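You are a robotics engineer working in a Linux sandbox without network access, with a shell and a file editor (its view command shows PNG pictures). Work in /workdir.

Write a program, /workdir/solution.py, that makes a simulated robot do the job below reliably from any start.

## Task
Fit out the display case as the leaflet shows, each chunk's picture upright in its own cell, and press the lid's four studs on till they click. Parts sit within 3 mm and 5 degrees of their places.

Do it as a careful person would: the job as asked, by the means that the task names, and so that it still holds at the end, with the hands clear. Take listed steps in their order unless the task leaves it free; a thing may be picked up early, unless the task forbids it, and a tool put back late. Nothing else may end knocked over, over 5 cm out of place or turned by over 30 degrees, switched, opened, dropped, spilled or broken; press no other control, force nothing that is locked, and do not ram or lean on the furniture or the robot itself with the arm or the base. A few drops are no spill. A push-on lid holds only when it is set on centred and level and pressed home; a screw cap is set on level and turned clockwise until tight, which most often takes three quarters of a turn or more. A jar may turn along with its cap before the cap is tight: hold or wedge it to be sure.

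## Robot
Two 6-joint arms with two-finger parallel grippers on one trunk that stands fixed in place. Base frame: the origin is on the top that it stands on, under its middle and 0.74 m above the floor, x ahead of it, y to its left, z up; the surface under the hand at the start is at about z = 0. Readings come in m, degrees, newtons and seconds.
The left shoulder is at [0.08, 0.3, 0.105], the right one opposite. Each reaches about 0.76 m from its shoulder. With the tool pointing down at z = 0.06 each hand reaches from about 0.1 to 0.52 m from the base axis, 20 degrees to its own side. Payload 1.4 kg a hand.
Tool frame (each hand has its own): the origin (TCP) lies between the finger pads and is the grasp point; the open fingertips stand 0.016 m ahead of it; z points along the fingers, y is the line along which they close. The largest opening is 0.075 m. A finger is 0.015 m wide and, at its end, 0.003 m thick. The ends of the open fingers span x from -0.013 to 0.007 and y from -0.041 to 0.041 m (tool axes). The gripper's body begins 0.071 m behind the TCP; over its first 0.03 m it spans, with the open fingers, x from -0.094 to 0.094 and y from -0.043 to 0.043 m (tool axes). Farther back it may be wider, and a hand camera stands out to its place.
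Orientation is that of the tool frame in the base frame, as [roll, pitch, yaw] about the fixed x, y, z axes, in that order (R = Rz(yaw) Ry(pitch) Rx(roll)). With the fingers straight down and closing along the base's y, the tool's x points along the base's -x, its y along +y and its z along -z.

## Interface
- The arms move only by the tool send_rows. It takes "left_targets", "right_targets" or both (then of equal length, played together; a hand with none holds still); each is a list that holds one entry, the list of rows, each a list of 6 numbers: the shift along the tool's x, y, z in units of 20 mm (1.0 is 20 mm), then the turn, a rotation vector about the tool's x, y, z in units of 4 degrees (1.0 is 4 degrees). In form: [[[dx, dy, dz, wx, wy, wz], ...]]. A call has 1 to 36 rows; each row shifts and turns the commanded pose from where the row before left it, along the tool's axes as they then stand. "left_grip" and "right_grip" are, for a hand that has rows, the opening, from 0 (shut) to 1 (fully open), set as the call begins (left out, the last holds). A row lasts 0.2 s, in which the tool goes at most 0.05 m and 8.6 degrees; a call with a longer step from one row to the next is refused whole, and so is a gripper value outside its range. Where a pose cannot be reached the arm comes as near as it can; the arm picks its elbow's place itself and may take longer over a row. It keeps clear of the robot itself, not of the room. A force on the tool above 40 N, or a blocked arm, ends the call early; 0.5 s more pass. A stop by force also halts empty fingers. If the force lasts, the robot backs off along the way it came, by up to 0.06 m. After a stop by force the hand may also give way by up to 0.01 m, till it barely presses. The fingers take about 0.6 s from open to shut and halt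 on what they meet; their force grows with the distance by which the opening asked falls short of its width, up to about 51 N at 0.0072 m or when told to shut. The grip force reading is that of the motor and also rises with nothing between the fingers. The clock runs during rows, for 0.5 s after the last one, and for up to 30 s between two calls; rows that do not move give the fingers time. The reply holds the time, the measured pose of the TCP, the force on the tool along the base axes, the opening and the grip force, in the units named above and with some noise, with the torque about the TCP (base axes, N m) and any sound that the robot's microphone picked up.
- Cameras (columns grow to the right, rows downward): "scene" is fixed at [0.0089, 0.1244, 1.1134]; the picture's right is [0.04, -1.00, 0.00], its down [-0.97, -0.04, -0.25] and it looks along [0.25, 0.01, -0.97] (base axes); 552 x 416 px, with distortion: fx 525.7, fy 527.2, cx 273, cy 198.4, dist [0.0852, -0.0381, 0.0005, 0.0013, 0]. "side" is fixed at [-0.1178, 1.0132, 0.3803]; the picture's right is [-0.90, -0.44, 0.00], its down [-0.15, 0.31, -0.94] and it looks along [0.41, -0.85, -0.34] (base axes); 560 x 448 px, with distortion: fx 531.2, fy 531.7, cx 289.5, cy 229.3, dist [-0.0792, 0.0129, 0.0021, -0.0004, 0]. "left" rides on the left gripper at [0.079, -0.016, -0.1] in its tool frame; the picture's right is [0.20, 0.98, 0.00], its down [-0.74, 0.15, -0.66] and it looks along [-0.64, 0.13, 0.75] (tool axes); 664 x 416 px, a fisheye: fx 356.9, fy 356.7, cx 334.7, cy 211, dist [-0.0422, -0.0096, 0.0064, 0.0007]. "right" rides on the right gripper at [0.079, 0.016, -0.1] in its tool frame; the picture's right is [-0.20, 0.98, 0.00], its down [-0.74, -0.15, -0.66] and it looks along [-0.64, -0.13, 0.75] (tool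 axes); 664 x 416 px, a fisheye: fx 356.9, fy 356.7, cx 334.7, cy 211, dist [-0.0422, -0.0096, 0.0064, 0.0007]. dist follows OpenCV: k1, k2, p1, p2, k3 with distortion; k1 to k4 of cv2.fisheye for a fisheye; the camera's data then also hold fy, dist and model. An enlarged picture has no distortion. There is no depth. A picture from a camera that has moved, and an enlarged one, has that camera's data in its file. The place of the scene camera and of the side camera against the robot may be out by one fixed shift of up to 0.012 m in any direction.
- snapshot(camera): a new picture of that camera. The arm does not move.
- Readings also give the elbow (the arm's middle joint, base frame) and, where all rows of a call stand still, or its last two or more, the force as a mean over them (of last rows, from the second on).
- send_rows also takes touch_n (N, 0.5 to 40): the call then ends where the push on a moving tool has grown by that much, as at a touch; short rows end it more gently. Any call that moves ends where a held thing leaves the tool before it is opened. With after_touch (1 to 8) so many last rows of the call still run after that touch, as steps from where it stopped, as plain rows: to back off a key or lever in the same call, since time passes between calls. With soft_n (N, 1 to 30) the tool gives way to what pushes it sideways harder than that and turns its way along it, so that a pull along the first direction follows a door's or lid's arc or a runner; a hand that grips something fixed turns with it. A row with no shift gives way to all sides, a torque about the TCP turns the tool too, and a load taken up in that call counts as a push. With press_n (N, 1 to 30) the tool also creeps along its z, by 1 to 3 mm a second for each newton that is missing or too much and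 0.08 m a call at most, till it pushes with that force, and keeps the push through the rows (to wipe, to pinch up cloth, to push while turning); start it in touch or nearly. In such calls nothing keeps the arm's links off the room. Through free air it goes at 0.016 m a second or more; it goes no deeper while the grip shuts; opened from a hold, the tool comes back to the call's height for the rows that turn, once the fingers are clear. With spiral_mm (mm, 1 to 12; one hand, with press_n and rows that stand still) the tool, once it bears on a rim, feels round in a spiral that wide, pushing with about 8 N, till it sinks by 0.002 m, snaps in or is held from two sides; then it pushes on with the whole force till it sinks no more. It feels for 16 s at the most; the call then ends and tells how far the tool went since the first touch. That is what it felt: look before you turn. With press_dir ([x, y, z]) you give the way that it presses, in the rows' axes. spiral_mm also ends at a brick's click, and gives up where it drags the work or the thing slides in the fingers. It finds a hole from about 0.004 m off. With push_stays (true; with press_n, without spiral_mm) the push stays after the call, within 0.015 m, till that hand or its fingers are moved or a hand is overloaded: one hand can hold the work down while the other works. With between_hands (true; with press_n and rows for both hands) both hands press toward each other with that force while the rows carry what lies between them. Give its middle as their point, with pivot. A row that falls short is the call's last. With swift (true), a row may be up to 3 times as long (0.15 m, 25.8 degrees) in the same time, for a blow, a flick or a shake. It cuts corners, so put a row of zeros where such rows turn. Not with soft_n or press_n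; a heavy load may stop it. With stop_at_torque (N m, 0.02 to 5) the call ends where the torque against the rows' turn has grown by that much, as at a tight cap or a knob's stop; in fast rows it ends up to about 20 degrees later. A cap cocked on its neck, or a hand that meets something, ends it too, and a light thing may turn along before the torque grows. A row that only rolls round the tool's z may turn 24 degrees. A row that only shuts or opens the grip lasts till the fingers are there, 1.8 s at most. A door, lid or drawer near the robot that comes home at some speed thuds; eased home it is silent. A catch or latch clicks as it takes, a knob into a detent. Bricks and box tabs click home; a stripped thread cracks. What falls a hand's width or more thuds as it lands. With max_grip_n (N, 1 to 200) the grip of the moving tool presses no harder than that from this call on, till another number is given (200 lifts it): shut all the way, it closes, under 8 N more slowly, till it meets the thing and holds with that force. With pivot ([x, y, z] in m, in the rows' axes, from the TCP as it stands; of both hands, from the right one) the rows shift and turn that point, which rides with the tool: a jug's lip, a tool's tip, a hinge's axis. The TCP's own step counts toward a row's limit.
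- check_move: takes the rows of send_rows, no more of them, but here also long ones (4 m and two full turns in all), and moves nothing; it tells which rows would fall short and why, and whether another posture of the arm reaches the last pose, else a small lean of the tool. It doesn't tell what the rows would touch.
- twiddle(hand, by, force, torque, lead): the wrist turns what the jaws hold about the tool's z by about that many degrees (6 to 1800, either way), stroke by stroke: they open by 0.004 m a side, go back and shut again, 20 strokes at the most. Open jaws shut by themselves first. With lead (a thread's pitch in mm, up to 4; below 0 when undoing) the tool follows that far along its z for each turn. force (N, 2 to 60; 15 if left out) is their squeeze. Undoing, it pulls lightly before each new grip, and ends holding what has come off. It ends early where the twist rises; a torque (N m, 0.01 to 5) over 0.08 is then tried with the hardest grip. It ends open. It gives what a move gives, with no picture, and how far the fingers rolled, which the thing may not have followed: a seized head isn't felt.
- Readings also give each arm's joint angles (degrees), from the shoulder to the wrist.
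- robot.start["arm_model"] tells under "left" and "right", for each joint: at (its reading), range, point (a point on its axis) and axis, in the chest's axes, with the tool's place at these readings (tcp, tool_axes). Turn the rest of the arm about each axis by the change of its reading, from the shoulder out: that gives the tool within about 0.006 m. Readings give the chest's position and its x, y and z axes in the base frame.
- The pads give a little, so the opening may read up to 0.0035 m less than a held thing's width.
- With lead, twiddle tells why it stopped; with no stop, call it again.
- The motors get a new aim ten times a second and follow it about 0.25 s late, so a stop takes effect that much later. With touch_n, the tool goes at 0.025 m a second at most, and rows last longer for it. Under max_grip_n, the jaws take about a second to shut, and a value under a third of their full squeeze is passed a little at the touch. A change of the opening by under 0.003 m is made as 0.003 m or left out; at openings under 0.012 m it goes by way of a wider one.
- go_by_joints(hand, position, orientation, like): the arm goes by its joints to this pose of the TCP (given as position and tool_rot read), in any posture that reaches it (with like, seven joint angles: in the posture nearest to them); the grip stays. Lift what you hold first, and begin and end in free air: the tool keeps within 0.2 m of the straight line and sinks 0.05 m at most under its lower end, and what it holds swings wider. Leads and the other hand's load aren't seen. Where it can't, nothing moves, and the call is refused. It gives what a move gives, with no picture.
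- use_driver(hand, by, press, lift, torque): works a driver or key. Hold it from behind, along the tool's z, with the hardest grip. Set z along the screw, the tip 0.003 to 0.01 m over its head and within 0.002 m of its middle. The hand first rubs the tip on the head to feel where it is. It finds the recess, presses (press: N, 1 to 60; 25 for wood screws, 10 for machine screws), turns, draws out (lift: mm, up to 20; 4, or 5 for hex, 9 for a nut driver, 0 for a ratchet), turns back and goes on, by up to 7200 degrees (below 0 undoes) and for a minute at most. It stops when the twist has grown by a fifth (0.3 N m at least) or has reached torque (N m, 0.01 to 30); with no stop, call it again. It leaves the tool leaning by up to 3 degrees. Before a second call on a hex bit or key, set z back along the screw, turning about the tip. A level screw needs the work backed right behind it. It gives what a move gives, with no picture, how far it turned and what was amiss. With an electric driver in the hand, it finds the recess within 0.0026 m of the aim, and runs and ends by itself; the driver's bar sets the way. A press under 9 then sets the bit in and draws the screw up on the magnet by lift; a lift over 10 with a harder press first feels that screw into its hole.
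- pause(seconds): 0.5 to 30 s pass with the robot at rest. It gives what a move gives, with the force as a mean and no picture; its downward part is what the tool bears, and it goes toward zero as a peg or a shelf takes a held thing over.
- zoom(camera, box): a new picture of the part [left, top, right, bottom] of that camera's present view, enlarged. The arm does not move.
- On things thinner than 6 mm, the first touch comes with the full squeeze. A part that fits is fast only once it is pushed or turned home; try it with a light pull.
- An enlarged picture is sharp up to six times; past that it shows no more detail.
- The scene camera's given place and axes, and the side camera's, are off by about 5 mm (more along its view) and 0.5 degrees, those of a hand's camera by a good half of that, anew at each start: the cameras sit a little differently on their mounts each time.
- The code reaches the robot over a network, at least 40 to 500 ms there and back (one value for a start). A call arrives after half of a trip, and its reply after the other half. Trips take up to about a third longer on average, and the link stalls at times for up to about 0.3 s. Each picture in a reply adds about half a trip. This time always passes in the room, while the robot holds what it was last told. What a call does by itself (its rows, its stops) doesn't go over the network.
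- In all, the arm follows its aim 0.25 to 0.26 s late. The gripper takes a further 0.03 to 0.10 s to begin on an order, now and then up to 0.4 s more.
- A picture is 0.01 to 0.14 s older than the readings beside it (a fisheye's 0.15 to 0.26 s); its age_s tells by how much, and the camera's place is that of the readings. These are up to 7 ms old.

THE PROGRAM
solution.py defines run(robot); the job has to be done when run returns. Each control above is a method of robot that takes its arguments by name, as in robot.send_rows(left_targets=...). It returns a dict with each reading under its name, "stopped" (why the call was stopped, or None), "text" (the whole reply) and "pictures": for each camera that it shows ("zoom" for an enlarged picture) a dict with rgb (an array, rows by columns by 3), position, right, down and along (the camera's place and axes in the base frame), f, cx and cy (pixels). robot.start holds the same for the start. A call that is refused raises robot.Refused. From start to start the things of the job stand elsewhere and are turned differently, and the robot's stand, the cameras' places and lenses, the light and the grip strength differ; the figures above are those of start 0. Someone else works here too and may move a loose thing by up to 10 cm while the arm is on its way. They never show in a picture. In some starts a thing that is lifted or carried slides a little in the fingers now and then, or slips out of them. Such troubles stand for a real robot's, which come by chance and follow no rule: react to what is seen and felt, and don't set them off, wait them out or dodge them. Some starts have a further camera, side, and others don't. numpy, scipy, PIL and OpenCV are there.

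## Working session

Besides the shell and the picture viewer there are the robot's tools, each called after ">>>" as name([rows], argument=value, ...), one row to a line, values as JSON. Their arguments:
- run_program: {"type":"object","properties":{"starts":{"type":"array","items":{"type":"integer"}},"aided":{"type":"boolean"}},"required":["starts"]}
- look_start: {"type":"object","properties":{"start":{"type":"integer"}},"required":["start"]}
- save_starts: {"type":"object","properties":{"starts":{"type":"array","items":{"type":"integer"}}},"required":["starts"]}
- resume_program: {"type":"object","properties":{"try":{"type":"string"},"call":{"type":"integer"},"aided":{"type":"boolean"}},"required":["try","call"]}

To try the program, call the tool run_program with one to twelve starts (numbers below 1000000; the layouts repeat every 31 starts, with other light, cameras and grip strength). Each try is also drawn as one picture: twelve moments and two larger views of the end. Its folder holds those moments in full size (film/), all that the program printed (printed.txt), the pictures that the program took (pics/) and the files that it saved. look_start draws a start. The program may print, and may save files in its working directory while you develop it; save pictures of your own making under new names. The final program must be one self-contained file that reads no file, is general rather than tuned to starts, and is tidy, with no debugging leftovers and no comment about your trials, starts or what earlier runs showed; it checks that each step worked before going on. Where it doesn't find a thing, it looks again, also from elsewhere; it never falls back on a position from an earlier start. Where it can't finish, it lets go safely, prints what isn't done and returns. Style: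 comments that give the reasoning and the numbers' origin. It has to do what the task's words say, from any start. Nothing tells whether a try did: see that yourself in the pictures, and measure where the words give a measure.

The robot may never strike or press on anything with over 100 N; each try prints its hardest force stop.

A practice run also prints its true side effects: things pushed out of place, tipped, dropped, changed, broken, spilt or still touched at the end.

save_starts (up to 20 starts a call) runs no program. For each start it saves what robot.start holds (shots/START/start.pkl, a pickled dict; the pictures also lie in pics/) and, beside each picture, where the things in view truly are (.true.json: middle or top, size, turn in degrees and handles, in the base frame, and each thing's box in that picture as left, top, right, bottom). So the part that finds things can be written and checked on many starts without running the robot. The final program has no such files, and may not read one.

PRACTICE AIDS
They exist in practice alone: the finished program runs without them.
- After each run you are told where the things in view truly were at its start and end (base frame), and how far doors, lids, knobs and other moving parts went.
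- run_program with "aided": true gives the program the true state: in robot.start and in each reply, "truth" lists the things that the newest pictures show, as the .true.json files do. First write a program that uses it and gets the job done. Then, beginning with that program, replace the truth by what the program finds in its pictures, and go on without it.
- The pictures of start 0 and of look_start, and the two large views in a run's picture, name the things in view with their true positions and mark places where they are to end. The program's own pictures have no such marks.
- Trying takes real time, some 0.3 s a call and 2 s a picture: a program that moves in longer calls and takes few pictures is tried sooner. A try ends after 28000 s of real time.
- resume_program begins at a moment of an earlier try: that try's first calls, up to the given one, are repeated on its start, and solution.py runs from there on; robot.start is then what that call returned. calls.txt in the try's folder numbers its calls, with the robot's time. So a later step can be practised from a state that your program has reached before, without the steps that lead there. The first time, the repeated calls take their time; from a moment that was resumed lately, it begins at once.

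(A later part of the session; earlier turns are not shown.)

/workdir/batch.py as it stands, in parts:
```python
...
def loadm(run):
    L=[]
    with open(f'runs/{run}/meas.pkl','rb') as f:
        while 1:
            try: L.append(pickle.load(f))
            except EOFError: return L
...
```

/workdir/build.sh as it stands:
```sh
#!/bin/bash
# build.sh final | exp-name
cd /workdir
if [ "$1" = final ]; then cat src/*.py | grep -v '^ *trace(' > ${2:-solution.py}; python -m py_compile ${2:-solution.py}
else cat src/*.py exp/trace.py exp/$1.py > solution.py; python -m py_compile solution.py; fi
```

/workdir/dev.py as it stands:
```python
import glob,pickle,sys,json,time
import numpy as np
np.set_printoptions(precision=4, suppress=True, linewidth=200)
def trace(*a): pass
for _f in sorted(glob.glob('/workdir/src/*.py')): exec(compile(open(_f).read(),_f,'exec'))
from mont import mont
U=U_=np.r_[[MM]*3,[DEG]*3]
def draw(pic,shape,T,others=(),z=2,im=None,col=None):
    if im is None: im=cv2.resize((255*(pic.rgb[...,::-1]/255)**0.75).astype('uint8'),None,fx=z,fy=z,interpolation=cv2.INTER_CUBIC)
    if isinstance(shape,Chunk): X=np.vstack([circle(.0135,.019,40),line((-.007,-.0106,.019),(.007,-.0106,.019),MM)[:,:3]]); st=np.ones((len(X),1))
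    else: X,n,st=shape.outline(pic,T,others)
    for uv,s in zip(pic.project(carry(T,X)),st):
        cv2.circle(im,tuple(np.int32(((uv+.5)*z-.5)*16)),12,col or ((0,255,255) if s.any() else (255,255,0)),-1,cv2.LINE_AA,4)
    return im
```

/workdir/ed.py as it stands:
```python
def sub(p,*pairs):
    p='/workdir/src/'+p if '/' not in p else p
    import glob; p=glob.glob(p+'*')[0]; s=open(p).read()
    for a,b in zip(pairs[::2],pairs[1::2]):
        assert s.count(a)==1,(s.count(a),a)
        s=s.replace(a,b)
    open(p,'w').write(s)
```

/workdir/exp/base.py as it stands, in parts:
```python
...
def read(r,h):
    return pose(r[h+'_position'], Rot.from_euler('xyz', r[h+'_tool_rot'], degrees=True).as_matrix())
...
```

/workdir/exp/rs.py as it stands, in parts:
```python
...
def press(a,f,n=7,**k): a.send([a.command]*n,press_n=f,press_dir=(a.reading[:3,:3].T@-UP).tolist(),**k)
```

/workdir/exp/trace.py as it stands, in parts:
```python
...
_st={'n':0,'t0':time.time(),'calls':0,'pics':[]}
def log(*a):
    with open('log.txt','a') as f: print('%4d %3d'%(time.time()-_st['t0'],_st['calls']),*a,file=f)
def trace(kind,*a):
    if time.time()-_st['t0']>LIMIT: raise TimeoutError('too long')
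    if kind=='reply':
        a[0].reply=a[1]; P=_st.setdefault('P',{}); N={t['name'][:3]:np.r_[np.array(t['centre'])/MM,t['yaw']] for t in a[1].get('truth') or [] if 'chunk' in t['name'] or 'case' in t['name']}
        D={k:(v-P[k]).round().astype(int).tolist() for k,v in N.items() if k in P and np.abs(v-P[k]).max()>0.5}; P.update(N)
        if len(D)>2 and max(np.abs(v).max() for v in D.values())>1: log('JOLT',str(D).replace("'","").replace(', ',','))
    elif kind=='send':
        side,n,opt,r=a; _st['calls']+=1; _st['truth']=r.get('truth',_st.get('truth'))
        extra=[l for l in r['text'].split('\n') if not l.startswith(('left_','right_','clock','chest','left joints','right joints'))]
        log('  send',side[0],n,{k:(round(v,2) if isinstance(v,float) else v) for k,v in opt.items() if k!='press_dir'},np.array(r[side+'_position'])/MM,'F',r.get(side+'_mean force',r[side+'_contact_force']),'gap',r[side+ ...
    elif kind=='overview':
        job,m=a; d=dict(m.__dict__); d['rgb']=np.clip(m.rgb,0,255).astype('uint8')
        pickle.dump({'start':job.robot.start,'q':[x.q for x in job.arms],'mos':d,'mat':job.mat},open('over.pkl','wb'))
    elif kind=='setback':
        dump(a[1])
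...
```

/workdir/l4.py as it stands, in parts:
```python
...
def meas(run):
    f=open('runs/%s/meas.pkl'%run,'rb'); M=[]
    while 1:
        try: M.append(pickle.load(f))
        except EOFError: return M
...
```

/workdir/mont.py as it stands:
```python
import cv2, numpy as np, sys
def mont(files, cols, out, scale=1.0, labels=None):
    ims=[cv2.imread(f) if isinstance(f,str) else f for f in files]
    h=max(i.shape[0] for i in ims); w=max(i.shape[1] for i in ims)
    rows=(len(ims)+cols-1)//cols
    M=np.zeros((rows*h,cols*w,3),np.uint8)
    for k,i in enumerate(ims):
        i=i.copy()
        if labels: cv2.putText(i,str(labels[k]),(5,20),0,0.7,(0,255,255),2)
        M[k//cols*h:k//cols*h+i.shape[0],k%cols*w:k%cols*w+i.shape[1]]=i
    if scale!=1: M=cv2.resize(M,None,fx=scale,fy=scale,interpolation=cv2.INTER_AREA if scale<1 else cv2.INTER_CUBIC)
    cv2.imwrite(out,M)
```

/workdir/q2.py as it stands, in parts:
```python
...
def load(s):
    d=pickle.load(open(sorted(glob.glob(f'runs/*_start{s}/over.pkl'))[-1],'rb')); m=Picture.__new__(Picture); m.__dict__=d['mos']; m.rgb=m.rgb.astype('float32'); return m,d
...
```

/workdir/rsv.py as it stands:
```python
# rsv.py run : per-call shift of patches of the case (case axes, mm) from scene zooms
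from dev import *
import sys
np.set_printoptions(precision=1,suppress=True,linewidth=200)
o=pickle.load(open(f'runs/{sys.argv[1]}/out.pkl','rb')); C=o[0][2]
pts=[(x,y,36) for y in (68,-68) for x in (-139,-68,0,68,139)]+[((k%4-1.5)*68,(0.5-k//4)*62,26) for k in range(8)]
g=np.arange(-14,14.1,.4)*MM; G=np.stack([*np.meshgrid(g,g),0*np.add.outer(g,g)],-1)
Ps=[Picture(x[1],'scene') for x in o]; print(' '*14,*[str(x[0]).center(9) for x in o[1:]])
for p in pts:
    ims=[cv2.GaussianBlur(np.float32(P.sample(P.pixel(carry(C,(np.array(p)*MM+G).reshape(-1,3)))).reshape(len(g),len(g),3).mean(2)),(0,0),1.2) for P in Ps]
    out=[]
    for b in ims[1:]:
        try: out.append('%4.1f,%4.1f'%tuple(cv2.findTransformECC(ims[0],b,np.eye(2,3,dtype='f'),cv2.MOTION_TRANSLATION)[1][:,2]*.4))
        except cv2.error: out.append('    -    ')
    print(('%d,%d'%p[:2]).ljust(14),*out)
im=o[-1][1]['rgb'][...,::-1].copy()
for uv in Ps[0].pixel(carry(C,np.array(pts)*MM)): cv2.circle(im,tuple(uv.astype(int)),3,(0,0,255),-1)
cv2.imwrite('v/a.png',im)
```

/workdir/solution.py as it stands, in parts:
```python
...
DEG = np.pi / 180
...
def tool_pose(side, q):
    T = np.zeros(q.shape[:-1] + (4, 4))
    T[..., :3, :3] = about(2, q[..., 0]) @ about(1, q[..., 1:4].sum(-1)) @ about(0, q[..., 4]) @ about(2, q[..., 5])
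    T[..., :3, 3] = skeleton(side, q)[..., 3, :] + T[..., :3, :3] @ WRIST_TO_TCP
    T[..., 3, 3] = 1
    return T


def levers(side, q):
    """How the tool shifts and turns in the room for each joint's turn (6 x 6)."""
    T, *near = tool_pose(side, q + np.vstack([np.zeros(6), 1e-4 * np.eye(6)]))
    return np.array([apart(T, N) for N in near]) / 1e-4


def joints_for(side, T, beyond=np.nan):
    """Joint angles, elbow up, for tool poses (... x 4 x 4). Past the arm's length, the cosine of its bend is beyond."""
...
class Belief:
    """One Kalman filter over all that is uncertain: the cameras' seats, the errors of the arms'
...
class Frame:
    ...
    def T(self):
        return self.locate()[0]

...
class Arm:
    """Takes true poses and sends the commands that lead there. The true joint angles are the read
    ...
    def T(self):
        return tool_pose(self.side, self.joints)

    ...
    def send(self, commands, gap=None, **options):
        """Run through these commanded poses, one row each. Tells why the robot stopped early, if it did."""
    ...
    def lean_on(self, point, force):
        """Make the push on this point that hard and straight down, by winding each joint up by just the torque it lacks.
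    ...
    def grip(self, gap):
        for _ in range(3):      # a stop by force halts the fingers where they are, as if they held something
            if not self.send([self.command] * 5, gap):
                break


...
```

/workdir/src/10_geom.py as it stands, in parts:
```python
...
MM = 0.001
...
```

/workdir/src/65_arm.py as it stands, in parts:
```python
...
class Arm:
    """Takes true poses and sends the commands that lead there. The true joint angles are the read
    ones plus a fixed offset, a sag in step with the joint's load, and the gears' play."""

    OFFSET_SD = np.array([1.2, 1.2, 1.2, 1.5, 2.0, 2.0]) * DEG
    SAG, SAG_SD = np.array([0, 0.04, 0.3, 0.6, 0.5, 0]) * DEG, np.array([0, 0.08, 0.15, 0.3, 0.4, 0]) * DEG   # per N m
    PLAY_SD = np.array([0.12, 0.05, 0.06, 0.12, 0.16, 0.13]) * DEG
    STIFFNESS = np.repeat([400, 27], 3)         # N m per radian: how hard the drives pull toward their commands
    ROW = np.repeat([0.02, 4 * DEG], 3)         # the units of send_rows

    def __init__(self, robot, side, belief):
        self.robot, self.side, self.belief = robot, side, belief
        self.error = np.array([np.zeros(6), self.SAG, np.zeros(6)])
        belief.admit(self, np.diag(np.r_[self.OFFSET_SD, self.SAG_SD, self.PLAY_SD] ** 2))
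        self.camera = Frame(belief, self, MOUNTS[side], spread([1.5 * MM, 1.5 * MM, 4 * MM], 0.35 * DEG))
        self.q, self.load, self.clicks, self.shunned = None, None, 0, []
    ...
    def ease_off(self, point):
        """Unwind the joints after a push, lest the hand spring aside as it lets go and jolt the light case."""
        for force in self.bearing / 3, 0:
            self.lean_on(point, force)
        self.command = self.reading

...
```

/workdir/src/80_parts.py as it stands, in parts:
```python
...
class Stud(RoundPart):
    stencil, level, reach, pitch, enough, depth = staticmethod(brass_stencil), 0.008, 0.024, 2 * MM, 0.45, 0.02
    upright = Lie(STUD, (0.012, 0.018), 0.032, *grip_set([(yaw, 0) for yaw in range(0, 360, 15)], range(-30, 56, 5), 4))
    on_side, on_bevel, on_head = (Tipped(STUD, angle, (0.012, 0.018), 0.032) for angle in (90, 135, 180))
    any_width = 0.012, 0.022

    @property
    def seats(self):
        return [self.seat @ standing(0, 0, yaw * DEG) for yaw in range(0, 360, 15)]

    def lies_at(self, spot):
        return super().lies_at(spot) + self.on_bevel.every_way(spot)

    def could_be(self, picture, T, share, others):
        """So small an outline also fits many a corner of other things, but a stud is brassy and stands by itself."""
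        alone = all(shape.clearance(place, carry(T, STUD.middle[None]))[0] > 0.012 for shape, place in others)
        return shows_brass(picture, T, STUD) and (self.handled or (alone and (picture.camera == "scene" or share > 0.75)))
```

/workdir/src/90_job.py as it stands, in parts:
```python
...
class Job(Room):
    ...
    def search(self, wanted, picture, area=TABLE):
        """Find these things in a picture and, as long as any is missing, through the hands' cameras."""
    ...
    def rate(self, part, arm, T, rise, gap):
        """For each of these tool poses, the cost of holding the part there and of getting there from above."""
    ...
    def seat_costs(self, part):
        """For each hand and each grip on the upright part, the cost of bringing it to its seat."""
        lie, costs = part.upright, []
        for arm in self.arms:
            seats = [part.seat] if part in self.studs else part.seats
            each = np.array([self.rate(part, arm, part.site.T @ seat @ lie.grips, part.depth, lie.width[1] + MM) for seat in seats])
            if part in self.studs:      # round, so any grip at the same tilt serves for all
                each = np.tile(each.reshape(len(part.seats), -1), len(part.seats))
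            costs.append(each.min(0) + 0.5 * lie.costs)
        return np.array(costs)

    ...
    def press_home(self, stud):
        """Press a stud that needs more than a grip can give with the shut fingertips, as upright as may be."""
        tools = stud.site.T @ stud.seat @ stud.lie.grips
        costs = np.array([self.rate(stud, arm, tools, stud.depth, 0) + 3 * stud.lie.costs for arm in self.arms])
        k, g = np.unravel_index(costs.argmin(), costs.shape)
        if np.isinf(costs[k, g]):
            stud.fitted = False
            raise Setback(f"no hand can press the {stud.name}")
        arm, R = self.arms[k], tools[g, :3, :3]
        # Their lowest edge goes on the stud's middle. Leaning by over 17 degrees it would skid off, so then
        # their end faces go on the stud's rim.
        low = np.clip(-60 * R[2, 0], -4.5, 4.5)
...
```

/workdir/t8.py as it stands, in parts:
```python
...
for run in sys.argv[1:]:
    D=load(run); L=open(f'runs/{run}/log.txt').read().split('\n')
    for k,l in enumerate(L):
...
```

>>> resume_program(try="057_start120", call=649, aided=true)

```text
start 120: the program ran to its end; ended at 1317 s after 16 calls; force stops 0; side effects: case lid is still touched; picture: runs/060_start120/film.png
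truly, at the start (base frame, m): display case middle [0.306, 0.116, 0.024], turned 9.0 degrees; long divider middle [0.319, 0.394, 0.019], turned -73.0 degrees; short divider middle [0.227, 0.366, 0.019], turned -73.0 degrees; short divider middle [0.257, 0.375, 0.019], turned -73.0 degrees; short divider middle [0.288, 0.385, 0.019], turned -73.0 degrees; red painted chunk middle [0.252, -0.109, 0.01], turned 163.0 degrees; yellow painted chunk middle [0.398, -0.308, 0.01], turned -171.0 degrees; blue painted chunk middle [0.207, -0.034, 0.01], turned -84.0 degrees; pink painted chunk middle [0.438, -0.084, 0.01], turned -162.0 degrees; green painted chunk middle [0.084, -0.121, 0.01], turned -147.0 degrees; black painted chunk middle [0.156, -0.269, 0.01], turned 151.0 degrees; orange painted chunk middle [0.194, -0.205, 0.01], turned -105.0 degrees; purple painted chunk middle [0.346, -0.138, 0.01], turned 123.0 degrees; clear lid middle [0.56, -0.318, 0.012], turned -72.0 degrees; press stud middle [0.464, 0.607, 0.008], turned -94.0 degrees; press stud middle [0.389, 0.431, 0.008], turned 51.0 degrees
truly, at the end (base frame, m): display case middle [0.303, 0.111, 0.024], turned 10.0 degrees; long divider middle [0.303, 0.111, 0.022], turned 10.0 degrees; short divider middle [0.37, 0.123, 0.022], turned -80.0 degrees; short divider middle [0.236, 0.099, 0.022], turned -80.0 degrees; short divider middle [0.303, 0.111, 0.022], turned -80.0 degrees; red painted chunk middle [0.196, 0.13, 0.018], turned 9.0 degrees; yellow painted chunk middle [0.263, 0.14, 0.018], turned 8.0 degrees; blue painted chunk middle [0.33, 0.152, 0.018], turned 8.0 degrees; pink painted chunk middle [0.398, 0.163, 0.018], turned 12.0 degrees; green painted chunk middle [0.207, 0.07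, 0.018], turned 9.0 degrees; black painted chunk middle [0.275, 0.08, 0.018], turned 10.0 degrees; purple painted chunk middle [0.408, 0.103, 0.018], turned 10.0 degrees; clear lid middle [0.302, 0.11, 0.048], turned -170.0 degrees; press stud middle [0.464, 0.607, 0.008], turned -94.0 degrees; press stud middle [0.428, 0.2, 0.048], turned 75.0 degrees; press stud middle [0.177, 0.023, 0.048], turned 169.0 degrees
start [180.6  27.8  70.4] F [ 0.3  0.6 -0.3] M [2 1 0] clk 0 {dis: [306,116,24,9],cle: [306,117,48,-171]}
press [178.9  27.5  63.8] F [3.4 0.8 6. ] M [ 7 -5 -5] clk 0 {}
11 [179.7  27.9  62.9] F [1.9 0.3 9.1] M [ 5 -4 -1] clk 0 {}
17 [179.8  28.3  62.4] F [ 1.3  1.  13.3] M [ 7 -4  0] clk 0 {pur: [-1,0,0,0],cle: [0,-1,0,0]}
22 [180.4  28.8  60.4] F [ 0.3  1.2 20.6] M [12 -6 -3] clk 1 {yel: [0,0,0,1],gre: [0,0,-1,0],pur: [0,-1,0,0]}
ease [180.1  28.4  61.4] F [0.3 2.1 9.8] M [-6  5  4] clk 1 {pin: [-1,0,0,0],gre: [0,0,1,0]}
ease [181.5  29.2  61.9] F [ 0.8 -1.   5.9] M [0 3 2] clk 1 {}
open [189.2  27.4  59.5] F [ 1.5 -0.5  3.4] M [ 4 -3  0] clk 1 {dis: [-3,-5,0,1],red: [-4,-1,0,-1],yel: [-4,-1,0,-2],blu: [-4,-2,0,-1],pin: [-2,-1,0,3],gre: [-2,-1,0,1],bla: [-2,-1,0,0],pur: [-2,0,0,1],cle: [-4,-6,0,1]}
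```

```bash
cd /workdir && export OMP_NUM_THREADS=1 PYTHONPATH=.:$PYTHONPATH && python rsv.py 060_start120
```

```text
                 press       11        17        22       ease      ease      open  
-139,68        -0.0,-0.0 -0.0,-0.1 -0.2,-0.1 -0.2,-0.2 -0.1,-0.2 -0.1,-0.2     -    
-68,68         -0.0,-0.1 -0.0,-0.3 -0.2,-0.3 -0.1,-0.3 -0.0,-0.2 -0.1,-0.3     -    
0,68            0.2, 0.0  0.1,-0.0 -0.0,-0.0  0.0,-0.1  0.1,-0.1 -0.1,-0.1 -5.7,-5.1
68,68           0.0,-0.1  0.1,-0.1 -0.0,-0.2 -0.2,-0.2 -0.0,-0.2 -0.1,-0.2     -    
139,68         -9.0,-1.8 -0.5,-3.7 -9.8,-0.1 -8.7,-1.6  0.5, 0.9 -8.5,-3.3  1.8,-4.8
-139,-68       -1.7, 0.1 -2.0, 0.1 -1.8, 0.1 -1.8, 0.2 -1.9, 0.2 -1.7, 0.1     -    
-68,-68        -5.3, 0.7 -4.7, 1.2 -5.0, 1.4 -5.0, 1.6 -5.2, 0.8 -5.2, 0.8     -    
0,-68          -7.4, 0.1 -6.7, 0.2 -7.7, 0.1 -8.4,-0.1 -7.7, 0.1 -7.5,-0.0 -0.4, 0.4
68,-68         -7.0, 0.0 -7.2, 0.3 -7.6, 0.3 -8.3, 0.3 -8.0, 0.1 -7.6, 0.0 -3.4,-3.1
139,-68        -4.5, 1.3 -4.0, 2.4 -4.5, 3.2 -5.1, 2.9 -4.5, 1.3 -5.3, 0.9 -2.4, 1.4
-102,31        -0.0,-0.0 -0.0,-0.1 -0.1,-0.1 -0.2,-0.2 -0.1,-0.2 -0.1,-0.2 -4.4,-0.7
-34,31         -0.4, 0.4 -0.4, 0.4 -0.5, 0.4 -0.5, 0.4 -0.5, 0.4 -0.5, 0.3 -4.2,-0.6
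34,31          -0.4, 0.8 -0.4, 1.1 -0.6, 1.1 -0.6, 1.2 -0.5, 0.7 -0.4, 0.6 -3.6,-2.0
102,31         -9.7,-0.2 -8.8, 1.0 -9.3, 1.3 -9.6, 1.3 -6.8, 0.6 -9.7,-0.4 -4.5,-1.4
-102,-31       -0.8, 0.9 -0.9, 0.9 -1.1, 0.9 -1.1, 0.9 -1.1, 0.8 -1.1, 0.9 -6.0, 2.8
-34,-31        -6.1, 0.4 -5.8, 0.7 -6.1, 0.9 -6.3, 1.2 -6.0, 0.2 -6.3, 0.1 -1.1,-2.2
34,-31         -7.5, 0.6 -6.8, 1.6 -7.2, 2.0 -7.3, 2.1 -7.6, 0.8 -7.5, 0.5 -4.4,-1.5
102,-31        -3.2, 8.9 -1.9, 6.4 -2.6, 6.2 -3.6,10.6 -3.4, 7.8 -2.2, 2.5 -1.6, 8.1
```

View /workdir/v/a.png

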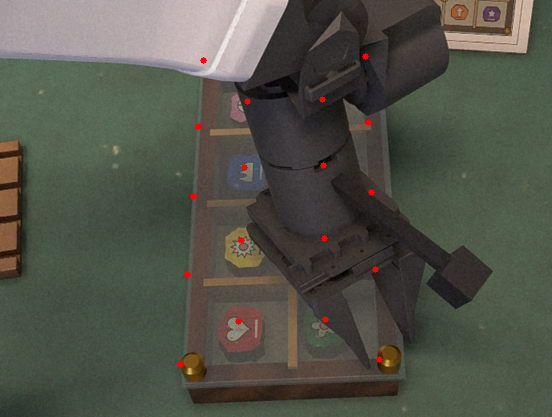

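```bash
cd /workdir && export OMP_NUM_THREADS=1 PYTHONPATH=.:$PYTHONPATH && cat > ch4.py <<'E'
# ch4.py run : truth changes during the stud stage
import pickle,sys,re,numpy as np
for run in sys.argv[1:]:
    print('==',run)
    call={int(m.group(2)):int(m.group(1)) for l in open(f'runs/{run}/log.txt') if (m:=re.match(r' *\d+ +(\d+) +fit#(\d+)',l))}
    f=open(f'runs/{run}/meas.pkl','rb'); P={}; on=False; last=0
    while 1:
        try: m=pickle.load(f)
        except EOFError: break
        on|=m['name']=='pin'; N={}
        for t in m['truth'] or []:
            if t['name'].startswith('disp'): c=t
            z=lambda t:(t['centre'][0]+1j*t['centre'][1])*1000; r=(z(t)-z(c))*np.exp(-1j*np.radians(c['yaw'])); k=t['name'][:3]
            if k=='sho': k+='%+d'%round(r.real/68)
            if k=='pre':
                if t['centre'][2]>.0485 or t['centre'][2]<.04: continue
                k='st'+'-+'[int(r.real>0)]+'-+'[int(r.imag>0)]
            N[k]=np.r_[np.array(t['centre'][:2])*1000,t['yaw']]
        D={k:(v-P[k]).round().astype(int).tolist() for k,v in N.items() if k in P and np.abs(v-P[k]).max()>0.5}; P.update(N)
        if on and D: print(last,'-',call[m['n']],str(D).replace("'","").replace(', ',',').replace(': ',''))
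        last=call[m['n']]
E
python ch4.py 057_start120 057_start122 057_start97 057_start123 057_start126; grep -n "^PINS" src/*.py
```

```text
== 057_start120
572 - 583 {gre[-1,0,0],bla[-1,0,0]}
604 - 615 {cle[0,1,0]}
636 - 647 {dis[0,-1,0],lon[0,-1,0],sho+1[0,-3,0],sho+0[0,-1,0],red[0,0,-1],blu[0,-1,0],ora[-1,-1,0],pur[-1,-1,0],cle[0,-2,0],st++[1,-3,-1]}
674 - 684 {ora[1,0,0],cle[1,0,0]}
== 057_start122
613 - 624 {red[0,-1,0],pin[0,-1,0]}
644 - 655 {gre[1,0,0]}
660 - 666 {sho-1[1,0,0],bla[1,0,0],cle[1,-1,-1]}
679 - 689 {dis[-1,0,-1],lon[-1,0,-1],sho+1[-1,0,-1],sho-1[-1,0,-1],sho+0[-1,0,-1],yel[0,0,-1],blu[0,0,-1],pin[-1,0,-1],bla[-1,0,0],pur[0,0,-1],cle[-1,0,0],st-+[0,-1,0]}
== 057_start97
670 - 684 {dis[0,-1,0],sho+1[0,-1,-1],sho+0[0,0,-1],red[0,1,0]}
707 - 718 {sho+1[0,0,1],sho-1[0,-1,0],sho+0[0,0,1],red[0,-1,0],yel[0,-1,0],st++[-1,0,0]}
772 - 782 {dis[0,-1,0],lon[0,-2,0],sho-1[0,-1,0],sho+0[0,-1,0],blu[-1,0,0],pin[0,-1,1],ora[0,-1,0],pur[-1,0,0],cle[0,-2,1],st--[0,-2,0],st++[0,0,1]}
== 057_start123
592 - 605 {dis[0,-1,0],sho+0[-1,-1,0],yel[0,-1,0],gre[1,0,0],ora[-1,0,0],pur[0,-1,0]}
625 - 636 {lon[-1,0,0],sho+1[0,-1,0],red[0,-1,0],gre[-1,0,0],bla[0,-1,0]}
656 - 670 {dis[-1,0,0],blu[0,-1,0],ora[0,-1,0],st++[-1,0,0]}
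== 057_start126
534 - 542 {dis[0,0,-1],lon[0,0,-1],sho+1[1,0,0],sho-1[0,1,-1],sho+0[0,1,-1],red[0,1,0],yel[1,0,0],pin[1,1,0],pur[1,0,0],cle[1,1,-1]}
549 - 562 {dis[1,1,0],lon[1,1,0],sho+0[1,0,0],blu[1,1,0],bla[1,0,0],ora[1,0,0]}
647 - 658 {dis[-2,0,0],lon[-2,0,0],sho+1[-1,1,0],sho-1[-2,0,0],sho+0[-2,0,0],red[-1,0,-1],yel[-1,1,-1],blu[-1,0,0],pin[-1,0,-1],gre[-1,-1,0],bla[-1,0,0],ora[-1,0,0],pur[0,0,-1],cle[-2,0,0],st-+[-3,1,-1],st--[-3,-1,-1]}
src/40_models.py:6:PINS = rectangle(139.5 * MM, 65.5 * MM, RIM)
```

```bash
cd /workdir && cat > op.py <<'E'
import glob,re,sys,numpy as np
np.set_printoptions(precision=1,suppress=True)
def pf(l):
    m=re.search(r'\} \[([^\]]*)\] F \[([^\]]*)\]',l); return np.array(m.group(1).split(),float),np.array(m.group(2).split(','),float)
for pre in sys.argv[1:]:
    out=[]
    for f in sorted(glob.glob(f'runs/{pre}_*/log.txt')):
        L=[l for l in open(f) if ' send ' in l]
        for a,b in zip(L,L[1:]):
            if re.search(r"send . 5 \{'\w+_grip': 0.43\}",b) and re.search(r'gap 0.01',a):
                (p,F),(q,G)=pf(a),pf(b)
                if p[2]>42: out.append((np.hypot(*(q-p)[:2]),(q-p)[2],F[2],G[2],f[14:-8],b.split()[1]))
    A=np.array([o[:4] for o in out]); print(pre,len(out),'lateral,dz,Fbefore,Fafter pct10/50/90',*np.percentile(A,[10,50,90],axis=0))
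    print('  ',*['%s@%s %.1f %.1f F%.0f>%.1f;'%(o[4:]+o[:4]) for o in sorted(out)[::-1][:8]])
E
python op.py 052 053 057
```

```text
052 42 lateral,dz,Fbefore,Fafter pct10/50/90 [ 0.3 -1.9  1.4 -0.2] [ 0.6 -1.   3.   0.3] [1.4 0.1 5.6 1.6]
   111@501 1.8 -1.9 F2>0.4; 97@557 1.8 -1.8 F4>-0.2; 103@474 1.6 -1.4 F4>-0.0; 104@489 1.4 0.0 F3>2.2; 110@389 1.4 -1.2 F3>0.3; 107@473 1.4 -1.0 F2>0.1; 93@506 1.3 -1.5 F1>0.9; 112@439 1.3 -2.6 F2>-0.3;
053 33 lateral,dz,Fbefore,Fafter pct10/50/90 [ 0.2 -1.7  0.1 -0.1] [ 0.5 -0.8  3.   0.2] [1.5 0.3 6.5 0.6]
   116@694 2.8 -1.6 F3>-0.2; 117@722 1.6 -2.7 F13>2.6; 119@944 1.5 -1.9 F3>0.2; 118@673 1.5 -0.1 F0>0.1; 118@645 1.4 -1.1 F2>0.1; 116@835 1.1 -0.7 F3>0.3; 114@590 1.1 -1.7 F2>-0.0; 114@627 1.1 -1.8 F5>0.2;
057 48 lateral,dz,Fbefore,Fafter pct10/50/90 [ 1.3 -2.5  0.9  0.1] [ 3.4 -1.   2.7  0.8] [6.6 0.  5.6 2.9]
   126@593 7.6 -0.8 F1>0.1; 126@656 7.4 -3.1 F1>1.6; 125@690 7.1 -0.8 F2>0.6; 128@624 6.9 -2.0 F2>0.3; 97@716 6.9 -3.2 F3>0.5; 124@766 6.4 -2.2 F3>1.9; 124@697 6.4 -1.3 F3>0.7; 115@683 6.3 -1.1 F1>0.6;
```

```bash
cd /workdir && cat > /tmp/r1.py <<'E'
def run(robot):
    np.set_printoptions(precision=2)
    a=Arm(robot,'left',Belief()); q0=a.q
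    def show(t): print(t,'cmd',(joints_for('left',a.command)-q0)/DEG,'q',(a.q-q0)/DEG,'tau',-levers('left',a.q)@a.felt,a.felt[:3].round(1),a.clicks)
    print(q0/DEG); show('start')
    press(a,3,15); q0=a.q; show('press')
    a.send([a.command]*4); show('still')
    for f in 11,17,22,26,28:
        a.lean_on(a.T[:3,3],f); show(f)
        if a.clicks: break
    c=joints_for('left',a.command)
    for j,d in (3,1),(3,2),(3,0),(3,-1),(3,0),(4,1),(4,-1),(4,0):
        a.send(list(tool_pose('left',np.linspace(joints_for('left',a.command),c+d*DEG*np.eye(6)[j],4)[[1,2,3,3,3,3]]))); show('j%d %+d'%(j+1,d))
    for f in a.bearing/3,0:
        a.lean_on(a.T[:3,3],f); show('ease')
    a.grip(0.032); show('open')
E
cat src/*.py exp/rs.py /tmp/r1.py > solution.py
```

```text
(no output)
```

>>> resume_program(try="057_start120", call=649, aided=true)

```text
start 120: the program ran to its end; ended at 1334 s after 17 calls; force stops 0; side effects: case lid is still touched; picture: runs/061_start120/film.png
truly, at the start (base frame, m): display case middle [0.306, 0.116, 0.024], turned 9.0 degrees; long divider middle [0.319, 0.394, 0.019], turned -73.0 degrees; short divider middle [0.227, 0.366, 0.019], turned -73.0 degrees; short divider middle [0.257, 0.375, 0.019], turned -73.0 degrees; short divider middle [0.288, 0.385, 0.019], turned -73.0 degrees; red painted chunk middle [0.252, -0.109, 0.01], turned 163.0 degrees; yellow painted chunk middle [0.398, -0.308, 0.01], turned -171.0 degrees; blue painted chunk middle [0.207, -0.034, 0.01], turned -84.0 degrees; pink painted chunk middle [0.438, -0.084, 0.01], turned -162.0 degrees; green painted chunk middle [0.084, -0.121, 0.01], turned -147.0 degrees; black painted chunk middle [0.156, -0.269, 0.01], turned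 151.0 degrees; orange painted chunk middle [0.194, -0.205, 0.01], turned -105.0 degrees; purple painted chunk middle [0.346, -0.138, 0.01], turned 123.0 degrees; clear lid middle [0.56, -0.318, 0.012], turned -72.0 degrees; press stud middle [0.464, 0.607, 0.008], turned -94.0 degrees; press stud middle [0.389, 0.431, 0.008], turned 51.0 degrees
truly, at the end (base frame, m): display case middle [0.306, 0.115, 0.024], turned 9.0 degrees; long divider middle [0.306, 0.116, 0.022], turned 9.0 degrees; short divider middle [0.373, 0.126, 0.022], turned -81.0 degrees; short divider middle [0.239, 0.105, 0.022], turned -81.0 degrees; short divider middle [0.306, 0.116, 0.022], turned -81.0 degrees; red painted chunk middle [0.2, 0.131, 0.018], turned 9.0 degrees; yellow painted chunk middle [0.267, 0.141, 0.018], turned 9.0 degrees; blue painted chunk middle [0.334, 0.154, 0.018], turned 9.0 degrees; pink painted chunk middle [0.401, 0.164, 0.018], turned 9.0 degrees; green painted chunk middle [0.209, 0.071, 0.018], turned 8.0 degrees; black painted chunk middle [0.277, 0.081, 0.018], turned 10.0 degrees; orange painted chunk middle [0.345, 0.091, 0.018], turned 9.0 degrees; purple painted chunk middle [0.411, 0.103, 0.018], turned 9.0 degrees; clear lid middle [0.307, 0.115, 0.048], turned -171.0 degrees; press stud middle [0.464, 0.607, 0.008], turned -94.0 degrees; press stud middle [0.434, 0.201, 0.048], turned 73.0 degrees
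au [-0.15 -0.11 -0.16 -0.07  0.13 -0.  ] [ 0.3  0.6 -0.3] 0
press cmd [0. 0. 0. 0. 0. 0.] q [0. 0. 0. 0. 0. 0.] tau [-0.6   1.38  0.92 -0.28 -0.09 -0.09] [1.2 2.6 5.5] 0
still cmd [0. 0. 0. 0. 0. 0.] q [0. 0. 0. 0. 0. 0.] tau [-0.36  1.37  0.81 -0.36 -0.21 -0.07] [0.3 2.3 5.5] 0
11 cmd [ 0.05  0.21  0.24  0.57 -1.9   0.15] q [ 0.08  0.13  0.1   0.01 -0.01 -0.12] tau [-0.69  2.66  2.35 -0.06 -0.62 -0.02] [ 1.9  1.6 10.2] 0
17 cmd [ 0.15  0.47  0.46  0.38 -4.21  0.18] q [ 0.33  0.29  0.23 -0.1   0.18  0.09] tau [-0.62  4.07  3.56 -0.11 -1.15  0.  ] [ 1.6  1.4 15.6] 0
22 cmd [ 0.24  0.7   0.66  0.18 -6.46  0.15] q [ 0.22  0.22  0.34 -0.24 -0.01 -0.14] tau [-0.79  4.79  4.17 -0.15 -1.42 -0.01] [ 2.   1.9 18.4] 0
26 cmd [ 0.35  0.98  0.9  -0.   -8.97  0.14] q [ 0.58  0.55  0.36 -0.25 -0.03  0.03] tau [-0.15  5.74  4.93 -0.16 -2.04 -0.05] [ 0.3  0.5 21.8] 1
j4 +1 cmd [ 0.35  0.98  0.9   1.   -8.97  0.14] q [ 0.42  0.42  0.46 -0.13 -0.04  0.01] tau [-0.14  5.55  5.24  0.22 -2.08  0.02] [ 1.  -1.2 20.8] 1
j4 +2 cmd [ 0.35  0.98  0.9   2.   -8.97  0.14] q [ 0.35  0.31  0.48  0.09 -0.14 -0.39] tau [-0.5   5.17  5.01  0.29 -1.91  0.04] [ 2.1 -0.7 19.4] 1
j4 +0 cmd [ 0.35  0.98  0.9  -0.   -8.97  0.14] q [ 0.31  0.5   0.43 -0.2  -0.13 -0.3 ] tau [-0.78  5.81  5.1  -0.15 -2.01  0.02] [ 2.   1.5 22.3] 1
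j4 -1 cmd [ 0.35  0.98  0.9  -1.   -8.97  0.14] q [ 0.3   0.21  0.63 -0.58 -0.21 -0.28] tau [-0.23  5.39  4.37 -0.46 -1.99 -0.06] [ 0.1  1.7 21.1] 1
j4 +0 cmd [ 0.35  0.98  0.9  -0.   -8.97  0.14] q [ 0.4   0.33  0.47 -0.33 -0.22 -0.21] tau [-0.05  5.56  4.65 -0.35 -2.12 -0.03] [-0.2  0.7 21.6] 1
j5 +1 cmd [ 0.35  0.98  0.9  -0.   -7.97  0.14] q [ 0.3   0.34  0.5  -0.3  -0.12 -0.28] tau [-1.11  5.6   5.13 -0.   -1.71 -0.  ] [ 3.4  1.8 21.5] 1
j5 -1 cmd [ 0.35  0.98  0.9  -0.   -9.97  0.14] q [ 0.21  0.31  0.51 -0.32 -0.42 -0.38] tau [-0.5   5.96  5.04 -0.2  -2.11 -0.07] [ 1.   1.7 22.6] 1
j5 +0 cmd [ 0.35  0.98  0.9  -0.   -8.97  0.14] q [ 0.26  0.51  0.28 -0.09 -0.33 -0.36] tau [ 0.06  5.62  4.47 -0.45 -2.19 -0.09] [-0.9  1.2 21.6] 1
ease cmd [ 0.34  0.44  0.49  0.79 -5.85  0.32] q [ 0.14  0.33  0.24 -0.02 -0.32 -0.52] tau [-0.27  3.21  2.69 -0.13 -1.15 -0.04] [ 0.5  1.  12.2] 1
ease cmd [ 0.38 -0.02  0.11  1.08 -3.41  0.41] q [ 0.2   0.16  0.04  0.22 -0.62 -0.33] tau [ 0.4   0.29 -0.02 -0.21 -0.47 -0.05] [-1.5  0.   1.2] 1
open cmd [ 0.38 -0.02  0.11  1.08 -3.41  0.41] q [ 0.29  0.24  0.07  0.2  -2.03 -0.14] tau [ 0.42  0.61  0.6   0.01 -0.48  0.03] [-1.  -1.3  2.4] 1
```

```bash
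cd /workdir && export OMP_NUM_THREADS=1 PYTHONPATH=.:$PYTHONPATH && cat > ch5.py <<'E'
# ch5.py prefix.. : per stud: wrist levers vs true motion of the case (ends) and slip of chunks
from dev import *
import glob,sys
np.set_printoptions(precision=2,suppress=True,linewidth=200)
z=lambda t:(t['centre'][0]+1j*t['centre'][1])*1000
def motion(A,B,c,pred):
    P=[];D=[]
    for t in A:
        if pred(t):
            m=[u for u in B if u['name']==t['name'] and abs(z(u)-z(t))<12]
            if m: P.append(z(t)-c); D.append(z(m[0])-z(t))
    P,D=np.array(P),np.array(D); p=P-P.mean(); w=(np.conj(p)*(D-D.mean())).imag.sum()/(abs(p)**2).sum()
    return lambda x:D.mean()+1j*w*(x-P.mean())
for pre in sys.argv[1:]:
  R=[]
  for d in sorted(glob.glob('runs/%s_*'%pre)):
    try: f=open(d+'/meas.pkl','rb')
    except Exception: continue
    last=None
    while 1:
        try: m=pickle.load(f)
        except EOFError: break
        if m['name']=='pin': last=m
        elif last and not m['load'] and m['truth'] and last['truth']:
            A,B=last['truth'],m['truth']; c=[t for t in A if t['name'].startswith('disp')]
            if c:
                c=c[0]; e=np.array([1,-1])*102*np.exp(1j*np.radians(c['yaw']))
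                f1=motion(A,B,z(c),lambda t:t['name'][:3] in('dis','lon','sho') or t['name'][:3]=='pre' and t['centre'][2]==.048); f2=motion(A,B,z(c),lambda t:'chunk' in t['name'])
                L=levers(last['side'],last['q'])[3:5,2]/MM
                R.append((np.hypot(*L),abs(f1(e)).max(),abs(f1(e)-f2(e)).max(),*L,d[5:]))
            last=None
  A=np.array([r[:3] for r in R]); print(pre,len(A))
  for lo,hi in (0,30),(30,50),(50,70),(70,100),(100,300):
      s=(A[:,0]>=lo)&(A[:,0]<hi)
      if s.any(): print('  lever',lo,hi,'n',s.sum(),'case %.2f slip %.2f  >1.4: %d'%(*A[s,1:].mean(0),(A[s,2]>1.4).sum()))
  print('  ',*['%s %.1f(%d,%d)'%(r[5],r[2],r[3],r[4]) for r in sorted(R,key=lambda r:-r[2])[:6]])
E
python ch5.py '05[23]' 057 '04[5-9]' '05[01]'
```

```text
05[23] 75
  lever 0 30 n 5 case 0.00 slip 0.03  >1.4: 0
  lever 30 50 n 40 case 0.42 slip 0.31  >1.4: 1
  lever 50 70 n 21 case 0.33 slip 0.43  >1.4: 0
  lever 70 100 n 7 case 0.24 slip 0.34  >1.4: 0
  lever 100 300 n 2 case 6.92 slip 0.66  >1.4: 0
   053_start117 2.1(43,24) 053_start116 1.3(-13,-64) 053_start118 1.1(-11,-58) 052_start103 0.9(-30,-43) 053_start114 0.9(-33,-60) 052_start99 0.9(96,28)
057 48
  lever 0 30 n 1 case 1.11 slip 0.78  >1.4: 0
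  lever 30 50 n 20 case 0.31 slip 0.39  >1.4: 0
  lever 50 70 n 17 case 0.39 slip 0.36  >1.4: 1
  lever 70 100 n 10 case 0.74 slip 0.57  >1.4: 2
   057_start120 2.0(10,98) 057_start97 1.7(-15,80) 057_start126 1.5(8,-51) 057_start122 1.2(6,-49) 057_start97 1.1(-4,-33) 057_start117 1.0(38,23)
04[5-9] 0Traceback (most recent call last):
  File "/workdir/ch5.py", line 34, in <module>
    s=(A[:,0]>=lo)&(A[:,0]<hi)
       ~^^^^^
IndexError: too many indices for array: array is 1-dimensional, but 2 were indexed
```

```bash
cd /workdir && for x in "124 464" "127 393" "97 490"; do set -- $x; echo == $1; awk -v n=$2 '$2>=n-2 && $2<=n+2' runs/057_start$1/log.txt | grep -v "in hand\|fit#" | sed 's/head pan.*\]//; s/  */ /g' | cut -c1-130; done; python - <<'E'
import glob,re,numpy as np
np.set_printoptions(precision=1,suppress=True,linewidth=200)
R=[]
for f in sorted(glob.glob('runs/057_*/log.txt')):
    L=[l for l in open(f) if 'fit#' not in l and 'JOLT' not in l]
    for i,l in enumerate(L):
        if ' pressed ' in l:
            k=i-1 if 'shallow' in L[i-1] else i-2
            F=lambda l:float(re.search(r'F \[([^\]]*)\]',l).group(1).split(',')[2]); H=lambda l:float(re.search(r'\[(.*)\]',l).group(1).split()[2])
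            R.append((F(L[k-1]),H(L[k]),F(L[i-1]) if k==i-2 else np.nan,H(l),'press_n' in L[i+1],f[14:-8],l.split()[1]))
print(len(R)); A=np.array([r[:4] for r in R if not r[4]]); print(np.percentile(A,[0,10,50,90,100],axis=0).T)
for r in R:
    if r[4]: print(r)
E
```

```text
== 124
1253 463 send l 7 {} [366.8 110.1 57.3] F [-0.08, 0.26, 0.6] gap 0.0402 
1254 464 send l 4 {} [366.3 111. 54.2] F [-0.04, -0.22, 0.31] gap 0.0402 
1254 464 at grasp [-0.36 -0.38 0.87 -0.18 0.07 0.14]
1257 464 JOLT {dis: [2,2,0,1],red: [0,-2,0,357],yel: [1,-1,0,1],blu: [1,-1,0,1],pin: [1,-1,0,0],gre: [1,-3,0,-1],bla: [1,-1,0,-2],
1257 465 send l 5 {'left_grip': 0.0} [365.8 111.7 53.9] F [1.16, -0.88, 2.39] gap 0.0215 
1260 466 send l 7 {} [364. 110. 99.1] F [-0.11, 0.54, -3.29] gap 0.0215 
== 127
1261 392 send l 7 {} [329.7 183.6 53.9] F [0.09, 0.27, 0.75] gap 0.04 
1263 393 send l 4 {} [328.6 185.8 53.3] F [1.07, -1.08, 0.28] gap 0.04 
1263 393 at grasp [-0.28 -1.86 0.56 0.13 0.3 -0.08]
1266 393 JOLT {dis: [-1,1,0,0],red: [-1,1,0,0],yel: [2,-2,0,1],blu: [1,-1,0,1],pin: [0,1,0,0],gre: [-1,1,0,0],bla: [3,-1,0,2],ora:
1266 394 send l 5 {'left_grip': 0.0} [326.9 186.2 53.5] F [-0.27, 0.4, -0.02] gap 0.0215 
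1268 395 send l 7 {} [327.2 182.8 99. ] F [-0.91, 0.96, -2.96] gap 0.0215 
== 97
1326 488 send r 5 {} [285.3 60.4 85.2] F [0.04, 0.23, 0.92] gap 0.0405 
1328 490 send r 7 {} [285.7 60.2 60. ] F [0.23, 1.01, 0.77] gap 0.0405 
1328 490 at grasp [ 0.36 0.68 0.44 0.09 -0.43 -0.08]
1331 490 JOLT {dis: [0,-1,0,1],red: [0,0,0,-1],yel: [0,0,0,2],blu: [0,0,0,2],pin: [0,1,0,0],gre: [0,2,0,0],bla: [0,1,0,-1],pur: [0
1331 491 send r 5 {'right_grip': 0.0} [286.2 59.3 59.7] F [-0.9, -1.15, -0.04] gap 0.0213 
1333 492 send r 7 {} [286.9 58.2 103.7] F [-1.76, -2.21, -3.45] gap 0.0213 
54
[[-3.5 -3.4 -2.7 -2.  -1. ]
 [ 4.2  5.   6.   6.6  7.7]
 [-2.4 -2.2 -1.9 -1.6 -1.4]
 [ 0.8  1.6  2.3  3.   3.3]]
(-2.6, 6.33, -1.84, 4.01, True, '104', '363')
(-0.6, 7.88, 7.51, 4.4, True, '120', '426')
(3.9, 11.05, nan, 11.05, True, '127', '379')
(-2.5, 9.18, 8.54, 5.04, True, '128', '399')
(1.3, 8.34, nan, 8.34, True, '128', '409')
```

```bash
cd /workdir && export OMP_NUM_THREADS=1 PYTHONPATH=.:$PYTHONPATH && python - <<'E'
from ed import sub
sub('65',"STIFFNESS = np.repeat([400, 27], 3) ","STIFFNESS = np.repeat([330, 13], 3) ",
"for force in self.bearing / 3, 0:","for force in self.bearing / 3, 0, 0:")
sub('80','''    any_width = 0.012, 0.022
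''','''    any_width = 0.012, 0.022
    # Unless the wrist is right over the stud, a push winds up its soft joints, and at the click they kick the case.
    push_costs = (((upright.grips @ [-0.0445, 0, -0.2, 1])[:, :2] / 0.03) ** 2).sum(1)
''')
sub('90','''                each = np.tile(each.reshape(len(part.seats), -1), len(part.seats))
''','''                each = np.tile(each.reshape(len(part.seats), -1), len(part.seats)) + part.push_costs
''',
"self.rate(stud, arm, tools, stud.depth, 0) + 3 * stud.lie.costs for","self.rate(stud, arm, tools, stud.depth, 0) + 3 * stud.lie.costs + stud.push_costs for")
s=open('exp/trace.py').read()
a=s.index("        a[0].reply=a[1]"); b=s.index("    elif kind=='send'")
s=s[:a]+'''        a[0].reply=a[1]; P=_st.setdefault('P',{}); N={}; z=lambda t:(t['centre'][0]+1j*t['centre'][1])*1000
        for t in a[1].get('truth') or []:
            k=t['name'][:3]
            if k=='dis': _st['c']=t
            c=_st.get('c',t); r=(z(t)-z(c))*np.exp(-1j*np.radians(c['yaw']))
            if k=='sho': k+='%+d'%round(r.real/68)
            if k=='pre': k='st'+'-+'[int(r.real>0)]+'-+'[int(r.imag>0)]
            if abs(r.real)<150 and abs(r.imag)<75 and t['centre'][2] in((.048,) if k[:2] in('st','cl') else (.017,.018,.022,.024)): N[k]=np.array(t['centre'][:2])/MM
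            else: P.pop(k,0)
        D={k:(v-P[k]).round().astype(int).tolist() for k,v in N.items() if k in P and np.abs(v-P[k]).max()>0.5}; P.update(N)
        if 'red' in P and sum(np.abs(v).sum() for v in D.values())>3 and len(D)>2: log('JOLT',str(D).replace("'","").replace(', ',',').replace(': ',''))
'''+s[b:]
open('exp/trace.py','w').write(s)
E
python - <<'E'
from dev import *
print(Stud.push_costs[:18].round(1))
E
grep -n "minimum(self.seat_costs\|costs\[k\] < 16" src/90_job.py; ./build.sh e5
```

```text
[22.8 18.4 14.3 10.5  7.1  4.3  2.2  0.7  0.1  0.2  1.   2.7  5.   8.  11.5 15.4 19.6 24.1]
312:        retaking = part.upright.grips, np.minimum(self.seat_costs(part), 20) + part.upright.costs
360:        seating = np.minimum(self.seat_costs(part)[self.arms.index(taker)], 2 * DETOUR) + part.upright.costs
461:            if costs[k] < 16 and self.may_go(arm, T, over(T, part.depth)):
```

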